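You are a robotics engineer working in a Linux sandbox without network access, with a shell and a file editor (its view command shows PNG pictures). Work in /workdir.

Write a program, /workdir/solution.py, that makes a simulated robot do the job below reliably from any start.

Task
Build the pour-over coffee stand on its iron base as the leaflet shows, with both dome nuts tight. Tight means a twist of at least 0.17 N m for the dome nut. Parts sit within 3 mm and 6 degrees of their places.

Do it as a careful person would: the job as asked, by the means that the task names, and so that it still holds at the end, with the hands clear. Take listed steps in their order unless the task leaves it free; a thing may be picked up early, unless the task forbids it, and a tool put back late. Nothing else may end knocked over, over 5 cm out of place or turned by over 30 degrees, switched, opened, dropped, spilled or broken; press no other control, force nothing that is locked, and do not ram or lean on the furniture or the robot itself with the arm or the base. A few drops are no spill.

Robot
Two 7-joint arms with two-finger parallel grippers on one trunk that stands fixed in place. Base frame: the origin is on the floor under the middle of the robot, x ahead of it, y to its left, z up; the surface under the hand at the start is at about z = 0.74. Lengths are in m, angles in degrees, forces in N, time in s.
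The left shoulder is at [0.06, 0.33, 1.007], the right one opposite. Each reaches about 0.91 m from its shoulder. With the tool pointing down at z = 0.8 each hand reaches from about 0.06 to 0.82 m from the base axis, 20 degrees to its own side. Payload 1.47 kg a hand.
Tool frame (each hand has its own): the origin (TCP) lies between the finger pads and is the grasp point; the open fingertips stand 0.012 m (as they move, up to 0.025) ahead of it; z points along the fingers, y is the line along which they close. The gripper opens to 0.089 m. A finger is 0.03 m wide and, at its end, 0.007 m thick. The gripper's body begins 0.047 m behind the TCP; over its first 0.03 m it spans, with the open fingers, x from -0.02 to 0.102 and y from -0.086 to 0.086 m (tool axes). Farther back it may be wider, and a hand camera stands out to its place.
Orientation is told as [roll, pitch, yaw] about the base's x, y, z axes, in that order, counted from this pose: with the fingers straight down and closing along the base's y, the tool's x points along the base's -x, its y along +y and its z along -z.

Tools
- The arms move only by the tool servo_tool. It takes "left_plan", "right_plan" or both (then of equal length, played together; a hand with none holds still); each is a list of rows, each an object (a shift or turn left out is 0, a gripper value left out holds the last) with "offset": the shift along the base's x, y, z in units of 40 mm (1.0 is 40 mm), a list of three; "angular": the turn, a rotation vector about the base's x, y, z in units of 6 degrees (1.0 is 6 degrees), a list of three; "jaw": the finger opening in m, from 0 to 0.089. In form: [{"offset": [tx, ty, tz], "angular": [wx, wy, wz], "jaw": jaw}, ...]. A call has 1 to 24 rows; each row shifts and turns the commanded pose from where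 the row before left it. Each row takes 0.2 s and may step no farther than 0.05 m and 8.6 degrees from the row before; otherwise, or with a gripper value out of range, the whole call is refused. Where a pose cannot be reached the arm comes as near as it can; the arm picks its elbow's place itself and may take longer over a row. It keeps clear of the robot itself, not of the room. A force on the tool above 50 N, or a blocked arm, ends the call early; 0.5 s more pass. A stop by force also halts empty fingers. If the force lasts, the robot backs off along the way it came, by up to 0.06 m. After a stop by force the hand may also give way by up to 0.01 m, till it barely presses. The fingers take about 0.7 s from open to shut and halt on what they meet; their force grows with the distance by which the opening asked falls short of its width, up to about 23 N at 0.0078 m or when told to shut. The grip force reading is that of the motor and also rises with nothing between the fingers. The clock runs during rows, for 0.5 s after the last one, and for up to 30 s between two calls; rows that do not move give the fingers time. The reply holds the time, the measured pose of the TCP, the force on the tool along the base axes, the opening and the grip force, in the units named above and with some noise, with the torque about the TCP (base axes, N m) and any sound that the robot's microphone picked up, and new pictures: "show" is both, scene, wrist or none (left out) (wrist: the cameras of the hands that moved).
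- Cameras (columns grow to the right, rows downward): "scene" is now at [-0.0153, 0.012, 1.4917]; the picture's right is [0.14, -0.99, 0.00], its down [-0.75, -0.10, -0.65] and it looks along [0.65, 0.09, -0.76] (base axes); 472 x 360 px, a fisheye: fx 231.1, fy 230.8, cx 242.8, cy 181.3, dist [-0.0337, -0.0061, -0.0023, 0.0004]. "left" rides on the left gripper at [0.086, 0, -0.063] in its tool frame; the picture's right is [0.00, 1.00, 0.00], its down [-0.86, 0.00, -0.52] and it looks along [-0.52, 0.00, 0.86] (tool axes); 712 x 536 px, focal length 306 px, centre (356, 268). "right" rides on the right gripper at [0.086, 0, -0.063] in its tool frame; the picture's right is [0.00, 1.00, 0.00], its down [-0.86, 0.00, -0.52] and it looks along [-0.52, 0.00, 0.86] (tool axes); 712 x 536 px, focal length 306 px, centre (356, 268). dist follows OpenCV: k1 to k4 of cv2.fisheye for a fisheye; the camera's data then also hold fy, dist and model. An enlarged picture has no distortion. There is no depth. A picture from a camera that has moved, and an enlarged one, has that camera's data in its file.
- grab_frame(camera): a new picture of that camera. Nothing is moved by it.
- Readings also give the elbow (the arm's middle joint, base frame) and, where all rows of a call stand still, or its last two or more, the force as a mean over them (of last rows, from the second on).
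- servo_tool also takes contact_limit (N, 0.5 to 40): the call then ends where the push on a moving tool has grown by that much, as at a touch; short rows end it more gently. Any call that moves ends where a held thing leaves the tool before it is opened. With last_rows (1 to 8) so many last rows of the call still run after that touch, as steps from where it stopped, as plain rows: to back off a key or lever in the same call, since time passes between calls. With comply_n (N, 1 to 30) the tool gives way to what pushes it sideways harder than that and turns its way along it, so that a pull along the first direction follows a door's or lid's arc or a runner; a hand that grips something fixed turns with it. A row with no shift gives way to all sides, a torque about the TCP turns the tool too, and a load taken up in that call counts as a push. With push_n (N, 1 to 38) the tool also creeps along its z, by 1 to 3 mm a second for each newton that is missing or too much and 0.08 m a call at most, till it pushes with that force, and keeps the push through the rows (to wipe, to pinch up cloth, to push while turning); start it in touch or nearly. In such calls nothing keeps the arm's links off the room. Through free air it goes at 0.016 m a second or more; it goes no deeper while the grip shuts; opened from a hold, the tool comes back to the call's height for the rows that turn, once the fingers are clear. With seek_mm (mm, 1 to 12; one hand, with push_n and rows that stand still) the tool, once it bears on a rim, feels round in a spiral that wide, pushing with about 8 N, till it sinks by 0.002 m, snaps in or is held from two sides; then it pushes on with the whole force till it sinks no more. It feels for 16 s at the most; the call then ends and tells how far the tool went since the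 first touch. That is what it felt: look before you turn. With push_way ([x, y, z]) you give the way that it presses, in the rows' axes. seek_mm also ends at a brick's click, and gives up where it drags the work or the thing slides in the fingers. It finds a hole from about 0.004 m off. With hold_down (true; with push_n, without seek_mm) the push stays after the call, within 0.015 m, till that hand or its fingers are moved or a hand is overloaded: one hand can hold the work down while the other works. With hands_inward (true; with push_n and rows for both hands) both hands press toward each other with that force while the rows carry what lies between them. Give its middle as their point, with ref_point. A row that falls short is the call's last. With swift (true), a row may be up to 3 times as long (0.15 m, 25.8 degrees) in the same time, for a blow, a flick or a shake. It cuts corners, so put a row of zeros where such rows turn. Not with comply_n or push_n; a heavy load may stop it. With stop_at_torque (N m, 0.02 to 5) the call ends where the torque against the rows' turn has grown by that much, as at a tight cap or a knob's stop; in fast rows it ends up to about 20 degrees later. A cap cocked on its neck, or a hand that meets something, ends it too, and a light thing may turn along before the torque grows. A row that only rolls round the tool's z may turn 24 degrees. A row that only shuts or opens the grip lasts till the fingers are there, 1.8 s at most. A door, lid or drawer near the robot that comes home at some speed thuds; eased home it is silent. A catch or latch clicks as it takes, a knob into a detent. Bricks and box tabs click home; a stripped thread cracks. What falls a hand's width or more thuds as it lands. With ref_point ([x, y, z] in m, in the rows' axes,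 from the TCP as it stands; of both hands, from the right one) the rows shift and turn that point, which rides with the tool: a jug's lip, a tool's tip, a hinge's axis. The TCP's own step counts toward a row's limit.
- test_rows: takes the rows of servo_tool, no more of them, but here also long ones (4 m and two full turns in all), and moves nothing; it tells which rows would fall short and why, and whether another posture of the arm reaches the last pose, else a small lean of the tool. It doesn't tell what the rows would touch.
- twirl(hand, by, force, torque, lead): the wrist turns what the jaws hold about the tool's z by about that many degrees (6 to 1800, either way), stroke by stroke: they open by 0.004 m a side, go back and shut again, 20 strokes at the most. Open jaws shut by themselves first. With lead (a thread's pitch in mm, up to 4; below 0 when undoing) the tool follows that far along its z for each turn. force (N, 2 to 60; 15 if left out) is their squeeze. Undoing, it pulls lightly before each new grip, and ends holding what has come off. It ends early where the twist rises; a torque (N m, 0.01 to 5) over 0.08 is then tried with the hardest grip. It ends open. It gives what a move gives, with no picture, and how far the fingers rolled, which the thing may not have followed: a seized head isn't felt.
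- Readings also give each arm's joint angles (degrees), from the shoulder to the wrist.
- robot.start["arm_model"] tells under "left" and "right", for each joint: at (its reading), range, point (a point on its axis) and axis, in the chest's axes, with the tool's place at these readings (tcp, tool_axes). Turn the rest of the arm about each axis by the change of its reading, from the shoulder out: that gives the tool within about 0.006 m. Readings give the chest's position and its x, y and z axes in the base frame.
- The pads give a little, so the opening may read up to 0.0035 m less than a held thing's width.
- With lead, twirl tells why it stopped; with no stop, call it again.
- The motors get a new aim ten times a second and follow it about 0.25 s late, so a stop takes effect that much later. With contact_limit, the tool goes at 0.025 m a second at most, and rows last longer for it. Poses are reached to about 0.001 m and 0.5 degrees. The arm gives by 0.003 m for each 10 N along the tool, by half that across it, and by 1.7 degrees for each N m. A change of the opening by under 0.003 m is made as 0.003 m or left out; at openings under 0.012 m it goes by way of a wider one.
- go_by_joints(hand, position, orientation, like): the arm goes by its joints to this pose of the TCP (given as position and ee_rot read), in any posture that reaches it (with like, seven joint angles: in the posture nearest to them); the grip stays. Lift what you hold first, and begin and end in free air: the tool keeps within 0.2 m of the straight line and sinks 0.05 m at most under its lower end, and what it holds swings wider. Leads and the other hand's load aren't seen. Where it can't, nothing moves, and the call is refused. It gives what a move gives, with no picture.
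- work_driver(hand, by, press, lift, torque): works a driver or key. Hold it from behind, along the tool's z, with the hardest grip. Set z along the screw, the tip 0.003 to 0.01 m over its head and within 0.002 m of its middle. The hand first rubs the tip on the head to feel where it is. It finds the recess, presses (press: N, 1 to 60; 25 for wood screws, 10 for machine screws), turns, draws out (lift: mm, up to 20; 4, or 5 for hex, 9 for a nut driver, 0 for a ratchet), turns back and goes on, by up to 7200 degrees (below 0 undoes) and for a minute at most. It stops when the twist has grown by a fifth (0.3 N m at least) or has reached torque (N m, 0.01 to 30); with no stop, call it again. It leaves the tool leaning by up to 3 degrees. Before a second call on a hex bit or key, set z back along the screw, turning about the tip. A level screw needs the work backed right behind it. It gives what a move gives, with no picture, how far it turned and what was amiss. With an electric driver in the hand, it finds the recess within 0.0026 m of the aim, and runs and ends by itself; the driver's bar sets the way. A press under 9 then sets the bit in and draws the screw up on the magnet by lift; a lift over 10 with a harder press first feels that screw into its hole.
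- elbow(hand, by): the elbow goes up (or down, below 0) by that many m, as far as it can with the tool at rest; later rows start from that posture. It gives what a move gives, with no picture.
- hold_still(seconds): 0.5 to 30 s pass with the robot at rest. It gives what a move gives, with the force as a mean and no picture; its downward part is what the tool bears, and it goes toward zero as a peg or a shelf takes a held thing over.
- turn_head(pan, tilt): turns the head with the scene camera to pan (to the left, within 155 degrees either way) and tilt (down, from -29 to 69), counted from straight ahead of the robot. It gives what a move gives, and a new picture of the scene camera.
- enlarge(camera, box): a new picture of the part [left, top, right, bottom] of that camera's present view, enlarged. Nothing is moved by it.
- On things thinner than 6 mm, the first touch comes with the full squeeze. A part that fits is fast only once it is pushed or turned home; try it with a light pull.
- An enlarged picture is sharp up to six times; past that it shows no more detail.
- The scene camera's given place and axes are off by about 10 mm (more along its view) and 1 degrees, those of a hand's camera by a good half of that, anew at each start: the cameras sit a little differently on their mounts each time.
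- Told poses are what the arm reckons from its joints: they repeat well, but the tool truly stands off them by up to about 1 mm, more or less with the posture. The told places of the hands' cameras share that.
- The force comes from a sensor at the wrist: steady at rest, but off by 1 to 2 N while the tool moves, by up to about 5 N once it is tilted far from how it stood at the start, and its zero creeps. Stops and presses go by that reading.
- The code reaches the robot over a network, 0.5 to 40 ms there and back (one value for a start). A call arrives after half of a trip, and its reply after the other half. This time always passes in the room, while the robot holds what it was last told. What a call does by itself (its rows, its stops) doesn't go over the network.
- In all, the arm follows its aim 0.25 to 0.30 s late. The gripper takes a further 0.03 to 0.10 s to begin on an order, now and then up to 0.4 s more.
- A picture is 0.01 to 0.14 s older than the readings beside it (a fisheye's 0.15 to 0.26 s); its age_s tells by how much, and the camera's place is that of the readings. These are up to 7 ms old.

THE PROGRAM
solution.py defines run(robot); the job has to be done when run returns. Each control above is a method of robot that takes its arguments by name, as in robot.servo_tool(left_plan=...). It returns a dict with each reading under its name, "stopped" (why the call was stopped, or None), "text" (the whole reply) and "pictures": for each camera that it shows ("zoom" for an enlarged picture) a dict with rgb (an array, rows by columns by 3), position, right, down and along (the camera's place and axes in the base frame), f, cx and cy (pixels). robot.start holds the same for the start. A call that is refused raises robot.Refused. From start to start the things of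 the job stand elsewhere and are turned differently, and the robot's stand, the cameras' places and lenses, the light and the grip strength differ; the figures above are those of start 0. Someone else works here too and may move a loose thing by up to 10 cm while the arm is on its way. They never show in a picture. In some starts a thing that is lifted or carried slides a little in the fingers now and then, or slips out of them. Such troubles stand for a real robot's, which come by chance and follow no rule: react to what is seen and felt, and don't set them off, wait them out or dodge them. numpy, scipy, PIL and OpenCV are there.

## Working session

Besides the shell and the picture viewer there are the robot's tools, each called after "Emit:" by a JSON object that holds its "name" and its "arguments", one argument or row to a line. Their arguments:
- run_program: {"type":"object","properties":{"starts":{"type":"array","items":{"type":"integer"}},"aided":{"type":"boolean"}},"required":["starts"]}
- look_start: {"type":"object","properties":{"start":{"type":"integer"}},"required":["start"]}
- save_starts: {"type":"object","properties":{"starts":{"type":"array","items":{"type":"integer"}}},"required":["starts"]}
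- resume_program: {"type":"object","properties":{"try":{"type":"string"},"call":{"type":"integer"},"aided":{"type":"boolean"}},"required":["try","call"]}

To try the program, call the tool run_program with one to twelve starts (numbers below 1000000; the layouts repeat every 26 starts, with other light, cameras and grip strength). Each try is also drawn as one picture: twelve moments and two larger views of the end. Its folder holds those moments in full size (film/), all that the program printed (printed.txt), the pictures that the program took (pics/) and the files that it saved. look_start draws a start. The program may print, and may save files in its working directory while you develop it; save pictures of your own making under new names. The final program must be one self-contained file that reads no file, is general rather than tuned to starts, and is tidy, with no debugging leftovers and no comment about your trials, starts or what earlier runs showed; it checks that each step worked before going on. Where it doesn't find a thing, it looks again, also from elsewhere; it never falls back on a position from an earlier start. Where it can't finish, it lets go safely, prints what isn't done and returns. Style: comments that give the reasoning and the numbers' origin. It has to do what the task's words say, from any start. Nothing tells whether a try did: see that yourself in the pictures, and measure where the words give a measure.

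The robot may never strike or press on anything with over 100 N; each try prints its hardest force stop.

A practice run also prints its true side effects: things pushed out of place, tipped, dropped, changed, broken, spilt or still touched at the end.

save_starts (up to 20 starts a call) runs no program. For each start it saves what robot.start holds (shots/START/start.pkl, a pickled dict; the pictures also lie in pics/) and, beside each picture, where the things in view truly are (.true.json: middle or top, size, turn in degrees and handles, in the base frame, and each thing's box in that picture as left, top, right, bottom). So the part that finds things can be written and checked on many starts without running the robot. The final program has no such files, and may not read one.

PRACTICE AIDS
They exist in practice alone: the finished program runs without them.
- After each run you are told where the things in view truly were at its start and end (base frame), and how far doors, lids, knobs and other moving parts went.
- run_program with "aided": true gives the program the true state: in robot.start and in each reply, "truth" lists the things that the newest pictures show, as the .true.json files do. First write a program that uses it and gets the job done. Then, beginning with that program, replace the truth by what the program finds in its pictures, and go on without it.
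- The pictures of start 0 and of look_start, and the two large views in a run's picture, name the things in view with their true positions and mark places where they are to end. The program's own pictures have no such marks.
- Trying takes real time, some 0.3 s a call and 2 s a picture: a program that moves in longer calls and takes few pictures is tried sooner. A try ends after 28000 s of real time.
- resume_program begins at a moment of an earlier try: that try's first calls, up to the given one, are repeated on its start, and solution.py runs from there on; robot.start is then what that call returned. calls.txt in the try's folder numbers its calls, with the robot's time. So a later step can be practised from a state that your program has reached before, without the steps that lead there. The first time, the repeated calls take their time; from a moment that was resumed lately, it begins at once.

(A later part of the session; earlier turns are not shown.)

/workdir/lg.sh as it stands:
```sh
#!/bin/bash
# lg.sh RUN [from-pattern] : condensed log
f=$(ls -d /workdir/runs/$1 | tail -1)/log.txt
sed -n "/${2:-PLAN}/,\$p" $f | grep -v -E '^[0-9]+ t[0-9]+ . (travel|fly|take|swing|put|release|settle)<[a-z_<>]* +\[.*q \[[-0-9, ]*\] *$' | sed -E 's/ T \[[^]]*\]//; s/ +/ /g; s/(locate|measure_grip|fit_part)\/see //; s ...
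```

```bash
cd /workdir && ls && wc -l src/*.py && ./lg.sh 010_start4 | head -150
```

```text
__pycache__
ba.py
build.sh
dbg.py
dev0.py
geo.py
lg.sh
mont.py
pics
resume.sh
runs
shots
solution.py
src
start0
tmp
   74 src/a_head.py
  114 src/b_shapes.py
  275 src/c_vision.py
  159 src/d_arm.py
  128 src/e_find.py
   92 src/f_plan.py
  349 src/g_job.py
   74 src/z_dev.py
 1265 total
PLAN post left 11.5 270 270 (760.6 150.5 747.1) yaw 2.4 lean 0.0
 fit#3 is_there/see dripper v[14] sup 1.00 n 237 moved [-0.1 0.1 -0.2] (485.9 -109.3 738.9) yaw -2.5 lean 0.0
 fit#4 is_there/see filter v[14] sup 0.73 n 192 moved [0.3 1.8 1.1] (726.9 -75.7 741.9) yaw -0.1 lean 0.0
 fit#5 is_there/see bridge v[14] sup 0.97 n 152 moved [-0.8 0.1 -0.1] (526.4 69.1 752.5) yaw 82.6 lean 0.0
 fit#6 is_there/see post v[14] sup 0.84 n 45 moved [-0.4 -0.5 0. ] (768.3 90.4 746.7) yaw 4.8 lean 0.0
 fit#7 is_there/see post v[14] sup 0.89 n 45 moved [0.6 0.2 0. ] (760.2 150.7 747.2) yaw -86.5 lean 0.0
 fit#8 is_there/see beaker v[14] sup 0.82 n 209 moved [ 0.3 -0.8 0.3] (723.9 268.5 739.9) yaw 0.6 lean 0.0
 fit#9 is_there/see nut v[14] sup 0.00 n 0 moved [0. 0. 0.] (568.4 273.6 738.9) yaw -0.3 lean 0.0
 fit#10 is_there/see nut v[14] sup 1.00 n 30 moved [-0.8 -0.2 -0.1] (530.6 195.8 738.9) yaw 0.1 lean 0.0
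 fit#11 post v[15, 16] sup 0.83 n 264 moved [ 0.5 0.4 -0.7] (760.2 150.9 746.4) yaw -82.3 lean 0.0
53 t70 L feel<take  [760.0, 151.1, 846.2] F [-0.2, -0.4, -0.1] jaw 39.5/0 q [-11, 57, 29, 64, 12, 54, -84] 
 fit#12 post v[17] sup 0.79 n 122 moved [-0.1 0.4 0. ] (760.1 151.3 746.5) yaw -83.1 lean 0.0
55 t71 L set_jaw<take [759.9, 151.2, 847.3] F [-0.3, -0.5, 0.0] jaw 16.0/28 q [-11, 57, 29, 64, 12, 54, -84] 
 fit#13 post v[18, 19] sup 0.88 n 142 moved [-0.4 0.3 -2. ] (631.0 176.2 790.4) yaw -0.4 lean 0.9
 fit#14 base v[18, 19] sup 0.97 n 875 moved [0.2 0.4 0.1] (651.5 100.6 739.2) yaw 89.7 lean 0.0
 off [-0.35 0.34 0.79] [ 0.09 -0.31 -0. ]
64 t85 L feel<put  [652.4, 176.6, 875.4] F [-0.7, 0.2, -0.3] jaw 16.0/27 q [23, 19, -11, 121, -40, 7, 52] STOP touch9 
 left True 19.29 [-0.85 0.14]
65 t104 L seek<put {'push_n': 8, 'push_way': [0, 0, -1], 'seek_mm': 3} [654.2, 176.7, 852.7] F [-5.8, 1.2, 9.2] jaw 16.0/28 q [25, 23, -14, 121, -41, 2, 53] ['the left tool went since the first touch: [0.0015, 0.0001, -0.0007]']
 left -3.42 [0.95 0.24]
66 t106 L set_jaw<release [654.0, 176.8, 852.8] F [-0.3, -0.1, 0.0] jaw 30.0/0 q [25, 23, -15, 121, -42, 2, 54] 
 fit#15 post v[20] sup 0.85 n 78 moved [-0.2 0. -3.3] (650.6 176.6 749.9) yaw -1.0 lean 0.0
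STEP 2 post call 69 real 156
PLAN post left 12.9 0 270 (768.7 91.9 746.7) yaw 3.0 lean 0.0
 fit#16 is_there/see dripper v[21] sup 0.00 n 0 moved [0. 0. 0.] (483.0 -111.4 739.1) yaw -2.8 lean 0.0
 fit#17 is_there/see filter v[21] sup 0.73 n 186 moved [0.5 1. 0.6] (728.1 -75.5 741.4) yaw 0.6 lean 0.0
 fit#18 is_there/see bridge v[21] sup 0.00 n 0 moved [0. 0. 0.] (523.2 66.0 752.7) yaw 82.5 lean 0.0
 fit#19 is_there/see post v[21] sup 0.93 n 45 moved [-0.6 0.2 -0. ] (769.1 91.1 746.7) yaw 4.6 lean 0.0
 fit#20 is_there/see beaker v[21] sup 0.85 n 253 moved [ 0.1 0.5 -0.4] (724.7 269.8 739.2) yaw 0.2 lean 0.0
 fit#21 is_there/see nut v[21] sup 0.00 n 0 moved [0. 0. 0.] (568.4 273.6 738.9) yaw -0.3 lean 0.0
 fit#22 is_there/see nut v[21] sup 0.00 n 0 moved [0. 0. 0.] (527.4 193.0 739.0) yaw 0.1 lean 0.0
 fit#23 post v[22, 23] sup 0.77 n 262 moved [ 0.8 -0.3 0.6] (769.5 91.6 747.3) yaw 8.1 lean 0.0
78 t121 L feel<take  [769.5, 91.3, 847.6] F [-0.5, 0.2, -0.1] jaw 40.0/0 q [30, 46, -13, 83, -22, 22, 50] 
 fit#24 post v[24] sup 0.84 n 122 moved [-0.8 -0. -0.6] (768.7 91.6 746.6) yaw 9.1 lean 0.0
80 t122 L set_jaw<take [769.5, 91.3, 847.7] F [-0.4, 0.3, 0.1] jaw 16.0/27 q [30, 46, -13, 83, -22, 22, 50] 
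 fit#25 post v[25, 26] sup 0.97 n 144 moved [-0.1 -0.2 -1.2] (631.2 24.1 791.9) yaw -0.3 lean 0.5
 fit#26 base v[25, 26] sup 0.99 n 786 moved [ 0.2 -0.3 -0.3] (651.7 100.3 738.9) yaw 89.7 lean 0.0
 off [-0.71 -0.55 0.73] [-0.15 -0.38 0.02]
89 t134 L feel<put  [652.0, 23.7, 877.9] F [-0.4, -0.3, 0.4] jaw 16.0/28 q [43, 28, -16, 106, -32, 16, 58] STOP touch9 
 left True 22.72 [-0.61 -0.65]
90 t151 L seek<put {'push_n': 8, 'push_way': [0, 0, -1], 'seek_mm': 3} [653.5, 24.7, 875.6] F [-1.7, 1.0, 7.4] jaw 16.0/28 q [43, 29, -16, 106, -32, 16, 58] ['the left tool went since the first touch: [0.0015, 0.0008, -0.002]']
 left 20.42 [0.89 0.35]
 fit#27 post v[27, 28] sup 0.49 n 149 moved [-0.1 -0.4 -0.1] (633.9 24.2 791.4) yaw -0.3 lean 0.7
 fit#28 base v[27, 28] sup 0.99 n 765 moved [-0.2 0.1 -0.1] (651.5 100.4 738.9) yaw 89.6 lean 0.0
 off [-0.37 -0.68 0.03] [-0. 0.17 0.16]
98 t160 L feel<put  [648.7, 23.2, 876.6] F [-0.6, 0.1, 0.7] jaw 16.0/28 q [43, 28, -16, 107, -32, 16, 59] STOP touch9 
 left True 21.42 [ 0.03 -0.98]
99 t177 L seek<put {'push_n': 8, 'push_way': [0, 0, -1], 'seek_mm': 3} [647.8, 22.8, 875.0] F [3.0, 3.5, 6.7] jaw 16.0/28 q [45, 28, -19, 107, -34, 15, 60] ['the left tool went since the first touch: [-0.0011, -0.0005, -0.0014]']
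 left 19.89 [-0.87 -1.38]
 fit#29 post v[29, 30] sup 0.44 n 147 moved [-0.3 -0.1 0. ] (633.7 24.3 791.2) yaw -0.6 lean 0.5
 fit#30 base v[29, 30] sup 0.97 n 784 moved [ 0.1 -0. 0.3] (651.7 100.4 739.2) yaw 89.6 lean 0.0
 off [-0.13 -0.51 -0.49] [ 0.2 0.06 -0.2 ]
107 t185 L feel<put  [647.3, 23.5, 875.4] F [0.0, -0.4, 0.4] jaw 16.0/28 q [43, 28, -16, 107, -31, 16, 57] STOP touch8 
 left True 19.9 [ 0.17 -0.81]
108 t193 L seek<put {'push_n': 8, 'push_way': [0, 0, -1], 'seek_mm': 3} [644.1, 18.9, 850.2] F [-0.5, -0.2, 0.4] jaw 16.0/27 q [44, 31, -17, 107, -31, 15, 59] STOP stopped in row 2 (left hand): it sank and bears again, or is held from two sides; the commanded pose is now the measured one ['the left tool went since the first touc
 left -5.34 [-3.03 -5.41]
109 t194 L set_jaw<release [644.0, 18.9, 850.2] F [-0.7, -0.2, 0.1] jaw 30.0/0 q [44, 31, -17, 107, -31, 15, 59] 
 fit#31 post v[31] sup 0.60 n 73 moved [ 3.7 -0.9 4.5] (658.8 19.6 757.7) yaw -0.6 lean 0.0
STEP 3 beaker call 111 real 363
PLAN beaker left 10.3 0 210 (724.6 269.3 739.6) yaw 0.7 lean 0.0
 fit#32 is_there/see dripper v[32] sup 0.96 n 162 moved [-0. 0.4 0.3] (487.0 -108.9 739.4) yaw -3.3 lean 0.0
 fit#33 is_there/see filter v[32] sup 0.88 n 166 moved [0.6 1.7 1.3] (728.2 -73.8 742.0) yaw -1.0 lean 0.0
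 fit#34 is_there/see bridge v[32] sup 0.94 n 88 moved [ 0. -0.2 -0.1] (527.2 68.8 752.6) yaw 82.1 lean 0.0
 fit#35 is_there/see beaker v[32] sup 0.86 n 232 moved [-0. -0.2 0.2] (724.6 269.1 739.9) yaw -0.2 lean 0.0
 fit#36 is_there/see nut v[32] sup 1.00 n 20 moved [-0.1 0.4 -0. ] (572.3 277.0 738.9) yaw -0.5 lean 0.0
 fit#37 is_there/see nut v[32] sup 0.00 n 0 moved [0. 0. 0.] (527.4 193.0 739.0) yaw 0.1 lean 0.0
 fit#38 beaker v[33, 34] sup 0.86 n 1002 moved [0.1 0.5 0.2] (724.7 269.8 739.8) yaw -0.7 lean 0.0
120 t207 L feel<take  [724.9, 270.0, 814.8] F [-0.6, -0.2, -0.1] jaw 82.0/0 q [7, 38, -2, 93, 0, 33, 4] 
 fit#39 beaker v[35] sup 0.82 n 427 moved [-0.5 -0.2 -0.6] (724.2 269.6 739.3) yaw 0.2 lean 0.0
122 t208 L set_jaw<take [724.8, 270.3, 814.9] F [-0.6, 0.2, 0.0] jaw 59.6/28 q [7, 38, -2, 93, 0, 33, 4] 
 fit#40 beaker v[36] sup 0.86 n 290 moved [ 0.8 -0.2 0.4] (642.2 118.2 774.6) yaw -59.2 lean 0.5
 fit#41 base v[36] sup 0.89 n 338 moved [ 0.2 -0.2 -0.5] (650.9 100.3 738.7) yaw 89.7 lean 0.0
 off [-0.73 0.29 -0.17] [ 0.2 0.09 -0.04]
130 t223 L feel<put  [651.3, 99.3, 829.0] F [-0.5, 0.0, 0.4] jaw 58.8/26 q [7, 34, 12, 98, 4, 37, -45] STOP touch11 
 left True 1.04 [-0.23 -0.31]
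131 t224 L set_jaw<release [651.3, 99.3, 829.0] F [-0.5, -0.1, -0.1] jaw 72.5/0 q [7, 34, 12, 98, 4, 37, -45] 
 fit#42 beaker v[37] sup 0.74 n 416 moved [ 0.3 -0.9 1.3] (651.2 99.4 754.0) yaw -58.6 lean 0.0
STEP 4 bridge call 133 real 392
PLAN bridge left 12.1 180 180 (527.2 70.0 752.7) yaw 82.5 lean 0.0
 fit#43 is_there/see dripper v[38] sup 1.00 n 17 moved [1. 0.1 0. ] (487.0 -108.3 739.1) yaw -3.0 lean 0.0
 fit#44 is_there/see filter v[38] sup 0.80 n 198 moved [-1. -0.4 1.6] (725.6 -74.9 742.3) yaw -1.5 lean 0.0
 fit#45 is_there/see bridge v[38] sup 0.94 n 163 moved [ 0.2 -0. 0.1] (527.4 70.0 752.7) yaw -97.6 lean 0.0
 fit#46 is_there/see nut v[38] sup 0.65 n 17 moved [ 3.1 -0.7 0. ] (572.5 277.9 738.9) yaw -0.3 lean 0.0
 fit#47 is_there/see nut v[38] sup 0.68 n 19 moved [-1.4 0.4 0. ] (531.9 197.4 739.0) yaw -0.0 lean 0.0
 fit#48 bridge v[39, 40] sup 0.99 n 415 moved [ 0. -0.2 0.2] (527.2 70.8 752.8) yaw -97.4 lean 0.0
142 t235 L feel<take  [527.3, 70.6, 766.7] F [-0.5, -0.1, -0.1] jaw 88.8/0 q [26, 29, 2, 113, -2, 37, -67] 
 fit#49 bridge v[41] sup 1.00 n 181 moved [-0.1 -0.6 0.2] (527.1 71.2 753.0) yaw -97.4 lean 0.0
144 t236 L set_jaw<take [527.3, 70.6, 766.9] F [-0.5, -0.1, 0.1] jaw 70.0/28 q [26, 29, 2, 113, -2, 37, -67] 
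 fit#50 bridge v[42] sup 0.94 n 154 moved [0.3 0.8 0. ] (651.3 119.2 898.9) yaw -90.5 lean 0.5
 fit#51 base v[42] sup 0.96 n 258 moved [-0.1 -0. -0.5] (650.7 100.2 738.2) yaw 89.7 lean 0.0
 off [ 0.08 -0.38 -0.59] [ 0.03 0.1 -0.05]
152 t250 L feel<put  [651.3, 99.6, 873.1] F [-0.3, 0.4, -1.9] jaw 70.0/28 q [22, 37, -1, 79, 0, 63, -69] 
 left False -4.99 [ 0.58 -0.18]
153 t252 L set_jaw<release [651.3, 99.6, 873.0] F [-0.2, 0.1, -0.2] jaw 84.3/0 q [22, 37, -1, 79, 0, 63, -69] 
 fit#52 bridge v[43] sup 0.61 n 204 moved [-0.3 0.8 -7.9] (651.4 98.1 856.3) yaw -89.7 lean 0.0
STEP 5 nut call 155 real 416
PLAN nut left 12.2 0 90 (572.4 277.6 738.9) yaw -0.3 lean 0.0
 fit#53 is_there/see dripper v[44] sup 0.92 n 122 moved [0.3 0.4 0.2] (487.3 -109.0 739.3) yaw -3.0 lean 0.0
 fit#54 is_there/see filter v[44] sup 0.00 n 0 moved [0. 0. 0.] (722.6 -79.5 740.8) yaw -0.4 lean 0.0
 fit#55 is_there/see nut v[44] sup 1.00 n 30 moved [ 0.2 0.2 -0.1] (572.6 276.8 738.8) yaw -0.2 lean 0.0
 fit#56 is_there/see nut v[44] sup 0.89 n 28 moved [-0.5 -0.5 -0. ] (531.8 195.5 738.9) yaw -0.1 lean 0.0
 fit#57 nut v[45, 46] sup 0.94 n 200 moved [-0.1 -0.3 1. ] (572.3 277.3 739.9) yaw -0.7 lean 0.0
164 t264 L feel<take  [572.4, 277.1, 767.4] F [-0.4, -0.2, -0.3] jaw 40.3/0 q [5, 26, 0, 117, -1, 36, 5] 
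 fit#58 nut v[47] sup 0.98 n 41 moved [-0. -0. -0.2] (572.3 277.3 739.7) yaw -0.3 lean 0.0
166 t265 L set_jaw<take [572.4, 277.1, 767.5] F [-0.5, -0.1, -0.2] jaw 24.1/28 q [5, 26, 0, 117, -1, 36, 5] 
 fit#59 nut v[48, 49] sup 0.99 n 85 moved [-0.1 -0.1 -0.4] (631.7 23.4 898.6) yaw 0.1 lean 0.8
 fit#60 bridge v[48, 49] sup 0.20 n 377 moved [-0.2 0.6 1.3] (652.5 100.9 865.5) yaw -91.5 lean 0.0
TROUBLE the bridge is not where it was
 fit#61 nut v[50] sup 1.00 n 22 moved [-1.6 2.7 -2.3] (387.8 33.5 755.4) yaw -45.5 lean 0.4
176 t281 L set_aside<recover [391.4, 30.6, 779.2] F [-0.6, 0.0, -0.5] jaw 24.1/28 q [25, 15, 16, 132, -8, 34, 2] 
177 t283 L feel<set_aside  [391.8, 30.2, 769.4] F [-0.3, 0.0, 0.0] jaw 24.1/28 q [26, 17, 15, 132, -9, 32, 3] STOP touch10 
178 t284 L set_jaw<release [391.8, 30.2, 769.4] F [-0.4, 0.2, 0.1] jaw 38.1/0 q [26, 17, 15, 132, -9, 32, 3] 
 fit#62 look_again/see base v[51, 52, 53, 54, 55] sup 0.91 n 660 moved [-0.5 -0.2 0.1] (651.3 100.1 738.3) yaw 89.6 lean 0.0
 fit#63 look_again/see dripper v[51, 52, 53, 54, 55] sup 0.96 n 519 moved [ 0.2 -0.1 -0. ] (487.2 -108.5 739.1) yaw -2.5 lean 0.0
 fit#64 look_again/see filter v[51, 52, 53, 54, 55] sup 0.71 n 952 moved [0.1 0. 0.2] (727.7 -75.5 741.0) yaw -0.0 lean 0.0
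 fit#65 look_again/see nut v[51, 52, 53, 54, 55] sup 1.00 n 44 moved [-0.6 -0.1 0.2] (390.9 29.6 739.1) yaw -45.3 lean 0.5
 fit#66 look_again/see nut v[51, 52, 53, 54, 55] sup 0.96 n 85 moved [0.2 0.5 0.3] (531.6 196.4 739.2) yaw 0.2 lean 0.0
PLAN nut left 12.2 330 90 (390.9 29.5 739.0) yaw 0.2 lean 0.0
 fit#67 nut v[56, 57] sup 0.87 n 198 moved [ 0.8 -0.5 1.1] (391.7 30.1 740.0) yaw -31.3 lean 0.0
201 t310 L feel<take  [392.2, 29.5, 768.5] F [-0.5, 0.1, 0.2] jaw 38.1/0 q [42, 16, 0, 133, 0, 30, 10] 
 fit#68 nut v[58] sup 1.00 n 41 moved [ 0.1 0.1 -0.1] (391.8 30.1 739.9) yaw -31.7 lean 0.0
203 t311 L set_jaw<take [392.1, 29.4, 768.7] F [-0.6, -0.4, 0.4] jaw 24.9/28 q [42, 16, 0, 133, 0, 30, 10] 
 fit#69 nut v[59, 60] sup 0.97 n 95 moved [ 0.3 -0.5 0.8] (631.6 22.9 900.5) yaw -0.8 lean 0.7
 fit#70 bridge v[59, 60] sup 0.17 n 361 moved [ 0.1 0.8 -0.1] (655.4 100.9 864.2) yaw -91.4 lean 0.0
TROUBLE the bridge is not where it was
 fit#71 nut v[61] sup 1.00 n 24 moved [-2. 1.1 -1.5] (389.0 33.2 758.3) yaw -45.3 lean 0.2
213 t327 L set_aside<recover [391.3, 31.1, 779.4] F [-0.1, -0.2, -0.6] jaw 24.9/28 q [40, 15, 1, 132, 0, 33, -3] 
214 t330 L feel<set_aside  [392.0, 30.8, 769.1] F [-0.2, 0.1, 0.4] jaw 24.9/28 q [40, 16, 1, 132, 0, 31, -3] STOP touch10 
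215 t331 L set_jaw<release [392.0, 30.8, 769.1] F [-0.4, 0.1, 0.3] jaw 39.2/0 q [40, 16, 1, 132, 0, 31, -3] 
 fit#72 look_again/see base v[62, 63, 64, 65, 66] sup 0.90 n 647 moved [-0.1 0.1 0.5] (651.2 100.2 738.8) yaw 89.7 lean 0.0
 fit#73 look_again/see dripper v[62, 63, 64, 65, 66] sup 0.96 n 520 moved [0. 0.1 0.3] (487.3 -108.3 739.4) yaw -2.3 lean 0.0
 fit#74 look_again/see filter v[62, 63, 64, 65, 66] sup 0.70 n 949 moved [ 0.2 0.1 -0.1] (727.9 -75.4 740.9) yaw 0.6 lean 0.0
 fit#75 look_again/see nut v[62, 63, 64, 65, 66] sup 0.95 n 44 moved [ 0.2 -0.6 0.1] (390.6 30.8 739.7) yaw -45.5 lean 0.3
 fit#76 look_again/see nut v[62, 63, 64, 65, 66] sup 1.00 n 85 moved [ 0.2 -0.1 0.1] (531.8 196.4 739.3) yaw 0.3 lean 0.0
PLAN nut left 12.2 330 90 (390.1 30.9 738.9) yaw -0.2 lean 0.0
 fit#77 nut v[67, 68] sup 0.94 n 200 moved [0.3 0. 1.3] (391.4 30.9 740.3) yaw -29.8 lean 0.0
238 t356 L feel<take  [392.5, 30.7, 767.8] F [-0.6, -0.2, -0.2] jaw 39.2/0 q [41, 16, 0, 133, 1, 29, 10] 
 fit#78 nut v[69] sup 1.00 n 41 moved [-0.5 0.1 -0.3] (391.0 31.0 739.9) yaw -30.2 lean 0.0
240 t357 L feel<take  [391.4, 30.7, 767.8] F [-0.3, 0.1, 0.0] jaw 39.2/0 q [41, 16, 0, 133, 1, 29, 10] 
241 t358 L set_jaw<take [391.4, 30.7, 767.9] F [-0.4, 0.1, 0.2] jaw 24.4/28 q [41, 16, 0, 133, 1, 29, 10] 
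 fit#79 nut v[70, 71] sup 0.98 n 87 moved [ 1.3 -0.1 1.1] (631.6 23.1 900.6) yaw -0.9 lean 0.4
 fit#80 bridge v[70, 71] sup 0.19 n 358 moved [-0.3 0.7 -0.5] (654.9 100.9 864.3) yaw -90.8 lean 0.0
TROUBLE the bridge is not where it was
 fit#81 nut v[72] sup 1.00 n 22 moved [-2.5 1.5 -2.2] (387.9 33.6 756.4) yaw -45.0 lean 0.4
251 t374 L set_aside<recover [392.0, 31.5, 777.7] F [-0.4, 0.1, -0.6] jaw 24.1/28 q [38, 15, 3, 133, 0, 32, -4] 
252 t376 L feel<set_aside  [391.8, 31.5, 767.9] F [-0.3, -0.4, 0.4] jaw 24.1/28 q [38, 16, 3, 133, 0, 30, -4] STOP touch9 
253 t378 L set_jaw<release [391.8, 31.6, 767.9] F [-0.4, -0.1, 0.0] jaw 38.1/0 q [38, 16, 3, 133, 0, 30, -4] 
 fit#82 look_again/see base v[73, 74, 75, 76, 77] sup 0.89 n 638 moved [-0.1 -0. -0. ] (651.1 100.2 738.8) yaw 89.6 lean 0.0
 fit#83 look_again/see dripper v[73, 74, 75, 76, 77] sup 0.96 n 519 moved [-0. 0.1 -0.1] (487.2 -108.2 739.3) yaw -2.3 lean 0.0
 fit#84 look_again/see filter v[73, 74, 75, 76, 77] sup 0.70 n 955 moved [-0.2 0.2 0.3] (727.7 -75.3 741.2) yaw 1.0 lean 0.0
```

```bash
cd /workdir && cat src/a_head.py src/b_shapes.py
```

```text
"""Build the pour-over coffee stand: posts, beaker, bridge, dome nuts, dripper, filter.

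The parts are found by fitting their outlines to the hand cameras' pictures. A held part is
measured again in the hand, by the camera that also sees its seat, so that the errors of camera
and arm cancel and a part that slid in the fingers is still set down right.
Lengths are in m and angles in degrees. A pose is a 4 x 4 matrix in the base frame.
"""
import copy
import functools
import itertools
import math
import re
from collections import namedtuple

import cv2
import numpy as np
from scipy import ndimage
from scipy.optimize import least_squares
from scipy.spatial import ConvexHull
from scipy.spatial.transform import Rotation

MM = 0.001
UP = np.array([0.0, 0.0, 1.0])


class Trouble(Exception):
    """A step did not work out; the text says what was seen or felt."""


# ---------------------------------------------------------------- poses

def shift(x=0.0, y=0.0, z=0.0):
    pose = np.eye(4)
    pose[:3, 3] = x, y, z
    return pose


def spin(x=0.0, y=0.0, z=0.0):
    """The turn by a rotation vector in degrees."""
    pose = np.eye(4)
    pose[:3, :3] = Rotation.from_rotvec([x, y, z], degrees=True).as_matrix()
    return pose


def apply(pose, points):
    return np.asarray(points) @ pose[:3, :3].T + pose[:3, 3]


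def inverse(pose):
    return np.linalg.inv(pose)


def turn_between(a, b):
    """The rotation vector (base axes, degrees) that takes pose a's axes to pose b's."""
    return Rotation.from_matrix(b[:3, :3] @ a[:3, :3].T).as_rotvec(degrees=True)


def heading(vector):
    return math.degrees(math.atan2(vector[1], vector[0]))


def lean(pose):
    """The angle between the pose's z and the vertical."""
    return math.degrees(math.acos(np.clip(pose[2, 2], -1, 1)))


def apart(a, b):
    """The distance between two poses, seen from above."""
    return float(np.linalg.norm(a[:2, 3] - b[:2, 3]))


def wrap(angle, period=360):
    return (angle + period / 2) % period - period / 2


# ---------------------------------------------------------------- the parts' shapes
# Sizes are in mm, measured on the parts from several calibrated views. A shape is a list of
# convex pieces; its origin lies in the middle of its underside, with z up.
# A cue weighs the relative steps of red, green and blue from outside to inside of an outline;
# relative steps do not depend on the light's brightness or the camera's colour cast.
BRASS = (1.0, 0.0, -1.0)     # more saturated than the wooden table
GOLD = (1.2, 0.0, -0.4)      # a bright brass rim against dark iron or shadow
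DARK = (-0.6, -0.3, 0.0)     # iron and black plastic
WALNUT = (0.0, -0.6, -0.3)   # short of green and blue beside wood, iron and brass alike
GREEN = (-1.5, 1.5, 0.0)     # glaze
GLASS = (-4.0, 3.0, 1.0)     # only a tint, hence the high gain
CORK = (1.0, -1.5, -0.5)     # the beaker's band: redder and darker than glass and table
GLARE = (0.0, 0.0, 0.5)      # flat brass that mirrors a lamp
LIGHT = (0.8, 0.0, 0.0)      # a pale floor or wall inside a dark rim

# A solid piece hides the outlines of its fellows. A mark is a line drawn on the part; with a
# window, it shows only where it is seen through that opening. Of two cues, either will do.
Piece = namedtuple('Piece', 'corners cues solid window')


def block(half_x, half_y, z0, z1, x=0.0, y=0.0):
    return MM * np.array(list(itertools.product(
        (x - half_x, x + half_x), (y - half_y, y + half_y), {z0, z1})))


def lathe(*profile):
    """The corners of a round body with these (radius, height) pairs."""
    a = np.linspace(0, 2 * np.pi, 48, endpoint=False)
    return MM * np.vstack([np.c_[r * np.cos(a), r * np.sin(a), np.full(len(a), z)]
                           for r, z in profile])


def solid(corners, *cues):
    return Piece(corners, np.resize(cues, (2, 3)) if cues else None, True, None)


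def mark(corners, *cues, sign=1, window=None):
    return Piece(corners, sign * np.resize(cues, (2, 3)), False, window)


SOCKET_X, SOCKET_TOP, PLATE_TOP = 76 * MM, 38 * MM, 14 * MM
POST_WOOD, POST_TOP = 112 * MM, 132 * MM
BRIDGE_THICK = 8 * MM

SHAPES = {
    'base': [solid(np.vstack([block(98, 50, 2, 12), block(96.5, 48.5, 0, 14)]), DARK)]
    + [piece for x in (-76, 76) for piece in (
        solid(block(11.35, 11.35, 14, 38, x)),
        mark(block(11.35, 11.35, 38, 38, x), GOLD),
        mark(block(8.35, 8.35, 38, 38, x), GOLD, sign=-1))]
    + [mark(lathe((33.6, 20)), GOLD), mark(lathe((31, 20)), GOLD, sign=-1)],
    'post': [solid(block(7.9, 7.9, 0, 111.8), WALNUT, BRASS),
             solid(lathe((2.9, 112), (2.9, 130.5), (1.9, 132))),
             mark(lathe((2.9, 112), (2.9, 130.5), (1.9, 132)), BRASS)],
    'beaker': [solid(lathe((29, 0), (30, 2), (30, 92)), GLASS, LIGHT)]
    + [mark(lathe((30.1, z)), CORK, np.negative(CORK)) for z in (56, 78)],
    'bridge': [solid(block(87.9, 10.9, 0.1, 7.9), BRASS, GLARE),
               solid(lathe((34, 0), (35, 1), (35, 7), (34, 8)), BRASS, GLARE)],
    'nut': [solid(lathe((12.2, 0), (12.2, 12.5)), BRASS),
            solid(lathe((10.2, 12.5), (9.4, 15.4), (7.2, 18.4), (3.9, 20.3), (0, 21)), BRASS)],
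    # Both cones mirror the table, so their rims and floors are the lines to go by.
    'dripper': [solid(lathe((28.2, 16), (46, 65.4))), solid(lathe((33, 10.5), (33, 13.5))),
                solid(lathe((24.5, 0), (24.5, 10))),
                mark(lathe((46.1, 65.4)), GREEN), mark(lathe((42.6, 66.3)), LIGHT, sign=-1),
                mark(lathe((23.2, 16.5)), LIGHT, window=lathe((42, 66.3)))],
    'filter': [solid(lathe((19.5, 0), (45.4, 64))), mark(lathe((43, 58), (45.4, 64)), DARK),
               mark(lathe((42.5, 64)), LIGHT, window=lathe((40.3, 58))),
               mark(lathe((40.3, 58)), LIGHT, window=lathe((42.5, 64)))],
    # These are only kept clear of. A neighbour's place and the leaflet begin at x = 0.
    'holder': [solid(block(57, 28, 0, 8)), solid(block(47, 17, 8, 32))],
    'rest': [solid(block(66, 24, 0, 14))],
    'neighbour': [solid(block(200, 600, 0, 60, 225)), solid(block(200, 600, 0, 160, 360))],
    'leaflet': [solid(np.vstack([block(90, 800, 0, 0, 90), block(1, 800, 280, 280, 90)]))],
}

OPEN = 0.089


def tip_ahead(opening):
    """How far the fingertips stand ahead of the TCP: they swing on 55 mm links."""
    return math.sqrt(0.055 ** 2 - (opening / 2 - 0.009) ** 2) - 0.030


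def finger_blocks(opening, sizes=((16, 7, 0, 16), (16, 13, 16, 42), (19, 24, 42, 55), (20, 41, 55, 85))):
    """Both fingers in the tool frame, from the tip to the knuckle.

    Each block has a half width, a thickness, and how far behind the tip it begins and ends.
    """
    half, tip = opening / 2 / MM, tip_ahead(opening) / MM
    return [block(width, thick / 2, tip - back, tip - front, y=side * (half + thick / 2))
            for side in (-1, 1) for width, thick, front, back in sizes]


def filled(bodies):
    """Points at most 12 mm apart all through the boxes round these bodies."""
    return np.vstack([list(itertools.product(*(np.linspace(a, b, int((b - a) / 0.012) + 2)
                                                for a, b in zip(body.min(0), body.max(0)))))
                      for body in bodies])


@functools.lru_cache(None)
def hand_points(opening):
    """The fingers, the gripper's body, the camera and the wrist, in the tool frame."""
    return filled(finger_blocks(opening) + [block(38, 58, -160, -77), block(43, 25, -105, -47, x=63),
                                            block(50, 50, -230, -160)])


@functools.lru_cache(None)
def facets(kind):
    """For each solid piece of a shape: its box and the planes of its faces."""
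    return [(piece.corners.min(0), piece.corners.max(0),
             np.unique(ConvexHull(piece.corners).equations.round(6), axis=0))
            for piece in SHAPES[kind] if piece.solid]
```

```bash
cd /workdir && cat src/c_vision.py
```

```text
# ---------------------------------------------------------------- seeing

def told_camera(picture):
    pose = shift(*picture['position'])
    axes = np.column_stack([picture['right'], picture['down'], picture['along']])
    pose[:3, :3] = Rotation.from_matrix(axes).as_matrix()
    return pose


class View:
    """A picture with its camera. mount is the correction to the told camera (see calibrate)."""

    def __init__(self, picture, mount, tool, opening):
        self.told = told_camera(picture)
        self.f, self.centre = picture['f'], np.array([picture['cx'], picture['cy']])
        self.rgb, self.tool, self.opening = picture['rgb'], tool, opening
        self.size = np.array(self.rgb.shape[1::-1])
        # The offset keeps the grain of near-black pixels from counting as large relative steps.
        self.colour = cv2.GaussianBlur(self.rgb.astype(np.float32) + 12, (0, 0), 0.7)
        self.correct(mount)

    def correct(self, mount):
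        self.pose = self.told @ mount
        self.free = np.ones(self.rgb.shape[:2], np.uint8)
        self.free[max(0, int(self.centre[1] + 0.66 * self.f)):] = 0  # the camera's own housing
        self.free = self.hiding([apply(self.tool, b) for b in finger_blocks(self.opening)]).free

    def local(self, points):
        return (points - self.pose[:3, 3]) @ self.pose[:3, :3]

    def project(self, points):
        p = self.local(points)
        return self.centre + self.f * p[..., :2] / np.maximum(p[..., 2:], 0.005)

    def scale(self, points):
        """Pixels per metre at these points."""
        return self.f / np.maximum(self.local(points)[..., 2], 0.005)

    def hull(self, corners):
        """The corners on a convex piece's outline, in order, and their pixels."""
        uv = self.project(corners).astype(np.float32)
        order = cv2.convexHull(uv, returnPoints=False).ravel()
        return corners[order], uv[order]

    def hiding(self, bodies):
        """This view with these convex bodies, and 2 pixels round them, no longer counted as free."""
        view, hidden = copy.copy(self), np.zeros_like(self.free)
        for corners in bodies:
            if self.local(corners)[:, 2].max() > 0.02:
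                cv2.fillConvexPoly(hidden, np.int32(self.hull(corners)[1]), 1)
        view.free = self.free & (1 - cv2.dilate(hidden, np.ones((5, 5), np.uint8)))
        return view


def sample(image, uv, border=cv2.BORDER_REPLICATE):
    """The image at a 2-D grid of pixel positions; a pixel's middle lies at +0.5."""
    return cv2.remap(image, np.float32(uv - 0.5), None, cv2.INTER_LINEAR, borderMode=border)


def is_free(mask, uv):
    return sample(mask, uv, cv2.BORDER_CONSTANT) > 0


def outside(polygon, points):
    """How far 2-D points lie beyond the sides of a convex polygon; below 0 inside it."""
    out = (np.roll(polygon, -1, 0) - polygon)[:, ::-1] * [1, -1]
    out = out / (np.linalg.norm(out, axis=1, keepdims=True) + 1e-9)
    return (points @ out.T - (polygon * out).sum(1)).max(1)


Outline = namedtuple('Outline', 'points normals cues')


def outline(shape, pose, view, mask, spacing):
    """Points on the shape's visible outlines, with outward normals in the picture and cues."""
    hulls = [view.hull(apply(pose, piece.corners)) for piece in shape]
    found = []
    for piece, (corners, uv) in zip(shape, hulls):
        if piece.cues is None or len(uv) < 3 or view.local(corners)[:, 2].min() < 0.02:
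            continue
        sides, edges = np.roll(corners, -1, 0) - corners, np.roll(uv, -1, 0) - uv
        lengths = np.linalg.norm(edges, axis=1) + 1e-9
        ends = np.cumsum(lengths)
        at = np.arange(0.5, ends[-1] / spacing) * spacing
        k = np.searchsorted(ends, at)
        points = corners[k] + sides[k] * (1 - (ends[k] - at) / lengths[k])[:, None]
        normals = edges[k, ::-1] * [1, -1] / lengths[k, None]
        if not len(points):
            continue
        pixels = view.project(points)
        keep = is_free(mask, pixels[None])[0]
        for other, (_, rim) in zip(shape, hulls):
            if piece.solid and other.solid and other is not piece:
                keep &= outside(rim, pixels) > 1
        if piece.window is not None:
            keep &= outside(view.hull(apply(pose, piece.window))[1], pixels) < 0
        found.append((points[keep], normals[keep], np.tile(piece.cues, (keep.sum(), 1, 1))))
    found = found or [(np.zeros((0, 3)), np.zeros((0, 2)), np.zeros((0, 2, 3)))]
    return Outline(*map(np.vstack, zip(*found)))


EDGE = 0.08  # the least cue step that counts as an edge: above the grain and the wood's pattern


def clearest(changes, cues):
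    """For each point's row of colour changes: the step in the better of the point's two cues."""
    return np.maximum(*(changes @ np.float32(cues[:, k, :, None]) for k in (0, 1)))[..., 0]


def nearest_edges(view, line, span):
    """For each outline point: how many pixels out along its normal the best edge lies."""
    steps = np.arange(-14, 15) / 12
    uv = view.project(line.points)[:, None] + line.normals[:, None] * (span[:, None] * steps)[..., None]
    colour = sample(view.colour, uv)
    change = (colour[:, :-4] - colour[:, 4:]) / colour.mean(1, keepdims=True)
    strength = clearest(change, line.cues)
    # The step is taken over a third of the span; a short span sees only part of a soft edge.
    strength *= np.maximum(1, 6 / span)[:, None]
    peak = np.zeros(strength.shape, bool)
    peak[:, 1:-1] = (strength[:, 1:-1] >= strength[:, :-2]) & (strength[:, 1:-1] > strength[:, 2:])
    merit = np.sqrt(np.maximum(strength, 0)) * peak * (1 - 0.5 * steps[2:-2] ** 2)
    k, n = np.clip(merit.argmax(1), 1, 23), np.arange(len(span))
    before, best, after = strength[n, k - 1], strength[n, k], strength[n, k + 1]
    fraction = 0.5 * (after - before) / np.maximum(2 * best - before - after, 1e-6)
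    return (k - 12 + np.clip(fraction, -1, 1)) / 12 * span, peak[n, k] & (best > EDGE)


Fit = namedtuple('Fit', 'pose support count')

# How far (mm) and by how much (degrees) a fit may leave its first guess, in the part's axes.
ON_TABLE = (20, 20, 1, 0.01, 0.01, 10)
UPRIGHT = (20, 20, 20, 0.01, 0.01, 10)
LOOSE = (20, 20, 20, 10, 10, 10)


def fit(shape, guess, views, freedom=ON_TABLE, spans=(3, 2, 1.2, 0.7, 0.5)):
    """Move the shape till its outlines lie on the pictures' edges.

    Each round looks for edges within a span (mm) of the outlines and solves for the pose by
    reweighted least squares. support is the share of the visible points that end on an edge.
    """
    prior = np.diag(1 / (np.array(freedom) * np.repeat([MM, math.radians(1)], 3)) ** 2)
    pose, support, count = guess, 0.0, 0
    for span in spans:
        rows = []
        for view in views:
            spacing = np.clip(2 * MM * view.scale(pose[:3, 3]), 2.5, 6)
            line = outline(shape, pose, view, view.free, spacing)
            if not len(line.points):
                continue
            scale = view.scale(line.points)
            reach = np.maximum(span * MM * scale, 2.0)
            offset, seen = nearest_edges(view, line, reach)
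            # The normal's direction in space: moving a point along it moves its pixel outward.
            p = view.local(line.points)
            way = np.c_[line.normals, -(line.normals * p[:, :2]).sum(1) / p[:, 2]] * scale[:, None]
            way = way @ view.pose[:3, :3].T @ pose[:3, :3]
            lever = np.cross(apply(inverse(pose), line.points), way)
            rows.append((np.c_[way, lever], offset, seen, reach, np.hypot(0.7, 0.2 * MM * scale)))
        if not rows:
            return Fit(pose, 0.0, 0)
        slope, offset, seen, reach, noise = map(np.concatenate, zip(*rows))
        gone = inverse(guess) @ pose
        gone = np.r_[gone[:3, 3], Rotation.from_matrix(gone[:3, :3]).as_rotvec()]
        step = np.zeros(6)
        for width in (0.8, 0.5, 0.3, 0.2, 0.2):
            miss = (offset - slope @ step) / np.maximum(width * reach, noise)
            # Neighbouring points share their errors, so ten of them count as one.
            weight = seen / (1 + miss ** 2) ** 2 / noise ** 2 / 10
            step = np.linalg.solve(slope.T * weight @ slope + prior,
                                   slope.T * weight @ offset - prior @ gone)
        pose = pose @ shift(*step[:3]) @ spin(*np.degrees(step[3:]))
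        support, count = np.mean(seen & (abs(offset - slope @ step) < 1.5 * noise)), len(seen)
    return Fit(pose, float(support), count)


def scan(shape, guesses, views, radius, step, axes=np.eye(3)[:2]):
    """Slide each guess over a grid along two axes; give (score, pose), the best guess first."""
    line = np.arange(-radius, radius + step / 2, step)
    grid = np.array(list(itertools.product(line, line))) @ axes
    totals = np.zeros((len(guesses), 2, len(grid)))
    for view in views:
        gap = max(1.0, step * view.scale(guesses[0][:3, 3]))
        if gap > 40:
            continue
        image = np.log(cv2.GaussianBlur(view.colour, (0, 0), 0.4 * gap))
        everywhere = np.ones_like(view.free)
        for total, guess in zip(totals, guesses):
            points, normals, cues = outline(shape, guess, view, everywhere, 3 * gap)
            if len(points):
                uv = view.project(points[:, None] + grid)
                out = gap * normals[:, None]
                edge = clearest(sample(image, uv - out) - sample(image, uv + out), cues)
                free = is_free(view.free, uv)
                total += (np.clip(edge / (5 * EDGE), -1, 1) * free).sum(0), 0.8 * free.sum(0) + 0.2 * len(uv)
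    scores = totals[:, 0] / (totals[:, 1] + 1e-9)
    best = [(s.max(), shift(*grid[s.argmax()]) @ guess) for s, guess in zip(scores, guesses)]
    return sorted(best, key=lambda pair: -pair[0])


CELL = 3 * MM


def level_map(views, heights, area):
    """The area (x0, x1, y0, y1) from above: x, y and the log colour against the table's.

    The views are laid onto level planes at the given heights. They agree only about things that
    really are at those heights, so their median drops what merely lines up in one picture.
    """
    x, y = np.meshgrid(np.arange(area[0], area[1], CELL), np.arange(area[2], area[3], CELL), indexing='ij')
    layers = []
    for view, z in itertools.product(views, heights):
        uv = view.project(np.dstack([x, y, np.full(x.shape, z)]))
        layer, free = np.log(sample(view.colour, uv)), is_free(view.free, uv)
        if free.any():
            layers.append(np.ma.array(layer - np.median(layer[free], axis=0), mask=np.dstack([~free] * 3)))
    colour = np.ma.median(np.ma.stack(layers), axis=0).filled(0) if layers else np.zeros(x.shape + (3,))
    return x, y, colour


def blobs(views, cue, heights, size, area):
    """Places in the area where a patch of this size stands out in the cue, the clearest first."""
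    x, y, colour = level_map(views, heights, area)
    contrast = (ndimage.gaussian_filter(colour @ cue, 0.25 * size / CELL, mode='constant')
                - ndimage.gaussian_filter(colour @ cue, 0.8 * size / CELL, mode='constant'))
    peaks = np.flatnonzero(contrast == ndimage.maximum_filter(contrast, int(size / CELL) | 1))
    peaks = peaks[np.argsort(-contrast.flat[peaks])]
    return list(zip(x.flat[peaks], y.flat[peaks]))


def calibrate(views):
    """The camera's true place on its mount, from views of the same things from several sides.

    Two rays to one feature meet only if the mount is right. Returns the correction, or None if
    too few features agree.
    """
    sift, features = cv2.SIFT_create(2000, contrastThreshold=0.015), []
    for view in views:
        keys, words = sift.detectAndCompute(cv2.cvtColor(view.rgb, cv2.COLOR_RGB2GRAY), view.free)
        if len(keys) > 10:
            # OpenCV's SIFT reports positions a quarter pixel short of this picture convention.
            uv = (np.array([key.pt for key in keys]) + 0.25 - view.centre) / view.f
            rays = np.c_[uv, np.ones(len(uv))]
            features.append((view.told, rays / np.linalg.norm(rays, axis=1, keepdims=True),
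                             np.sqrt(words / words.sum(1, keepdims=True))))
    pairs = [(told_a, rays_a[best.queryIdx], told_b, rays_b[best.trainIdx])
             for (told_a, rays_a, words_a), (told_b, rays_b, words_b) in itertools.combinations(features, 2)
             for best, second in cv2.BFMatcher().knnMatch(words_a, words_b, k=2)
             if best.distance < 0.75 * second.distance]
    if len(pairs) < 100:
        return None
    told_a, rays_a, told_b, rays_b = map(np.array, zip(*pairs))

    def mount(x):
        return shift(*x[:3] * MM) @ spin(*x[3:])

    def meet(x):
        """By how many pixels the rays of each pair miss, and how far away they pass."""
        a, b = told_a @ mount(x), told_b @ mount(x)
        u, v = np.einsum('nij,nj->ni', a[:, :3, :3], rays_a), np.einsum('nij,nj->ni', b[:, :3, :3], rays_b)
        base, across = b[:, :3, 3] - a[:, :3, 3], np.cross(u, v)
        sine = np.linalg.norm(across, axis=1) + 1e-9
        far = np.array([(np.cross(base, ray) * across).sum(1) / sine ** 2 for ray in (v, u)])
        return (base * across).sum(1) / sine / np.hypot(*far) * views[0].f, far

    x = np.zeros(6)
    for gate, soft in ((15, 3), (4, 0.5), (1.5, 0.3)):
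        miss, far = meet(x)
        keep = (abs(miss) < gate) & (far.min(0) > 0.1) & (far.max(0) < 0.8)
        if keep.sum() < 80:
            return None
        x = least_squares(lambda x: meet(x)[0][keep], x, loss='cauchy', f_scale=soft).x
    return mount(x)
```

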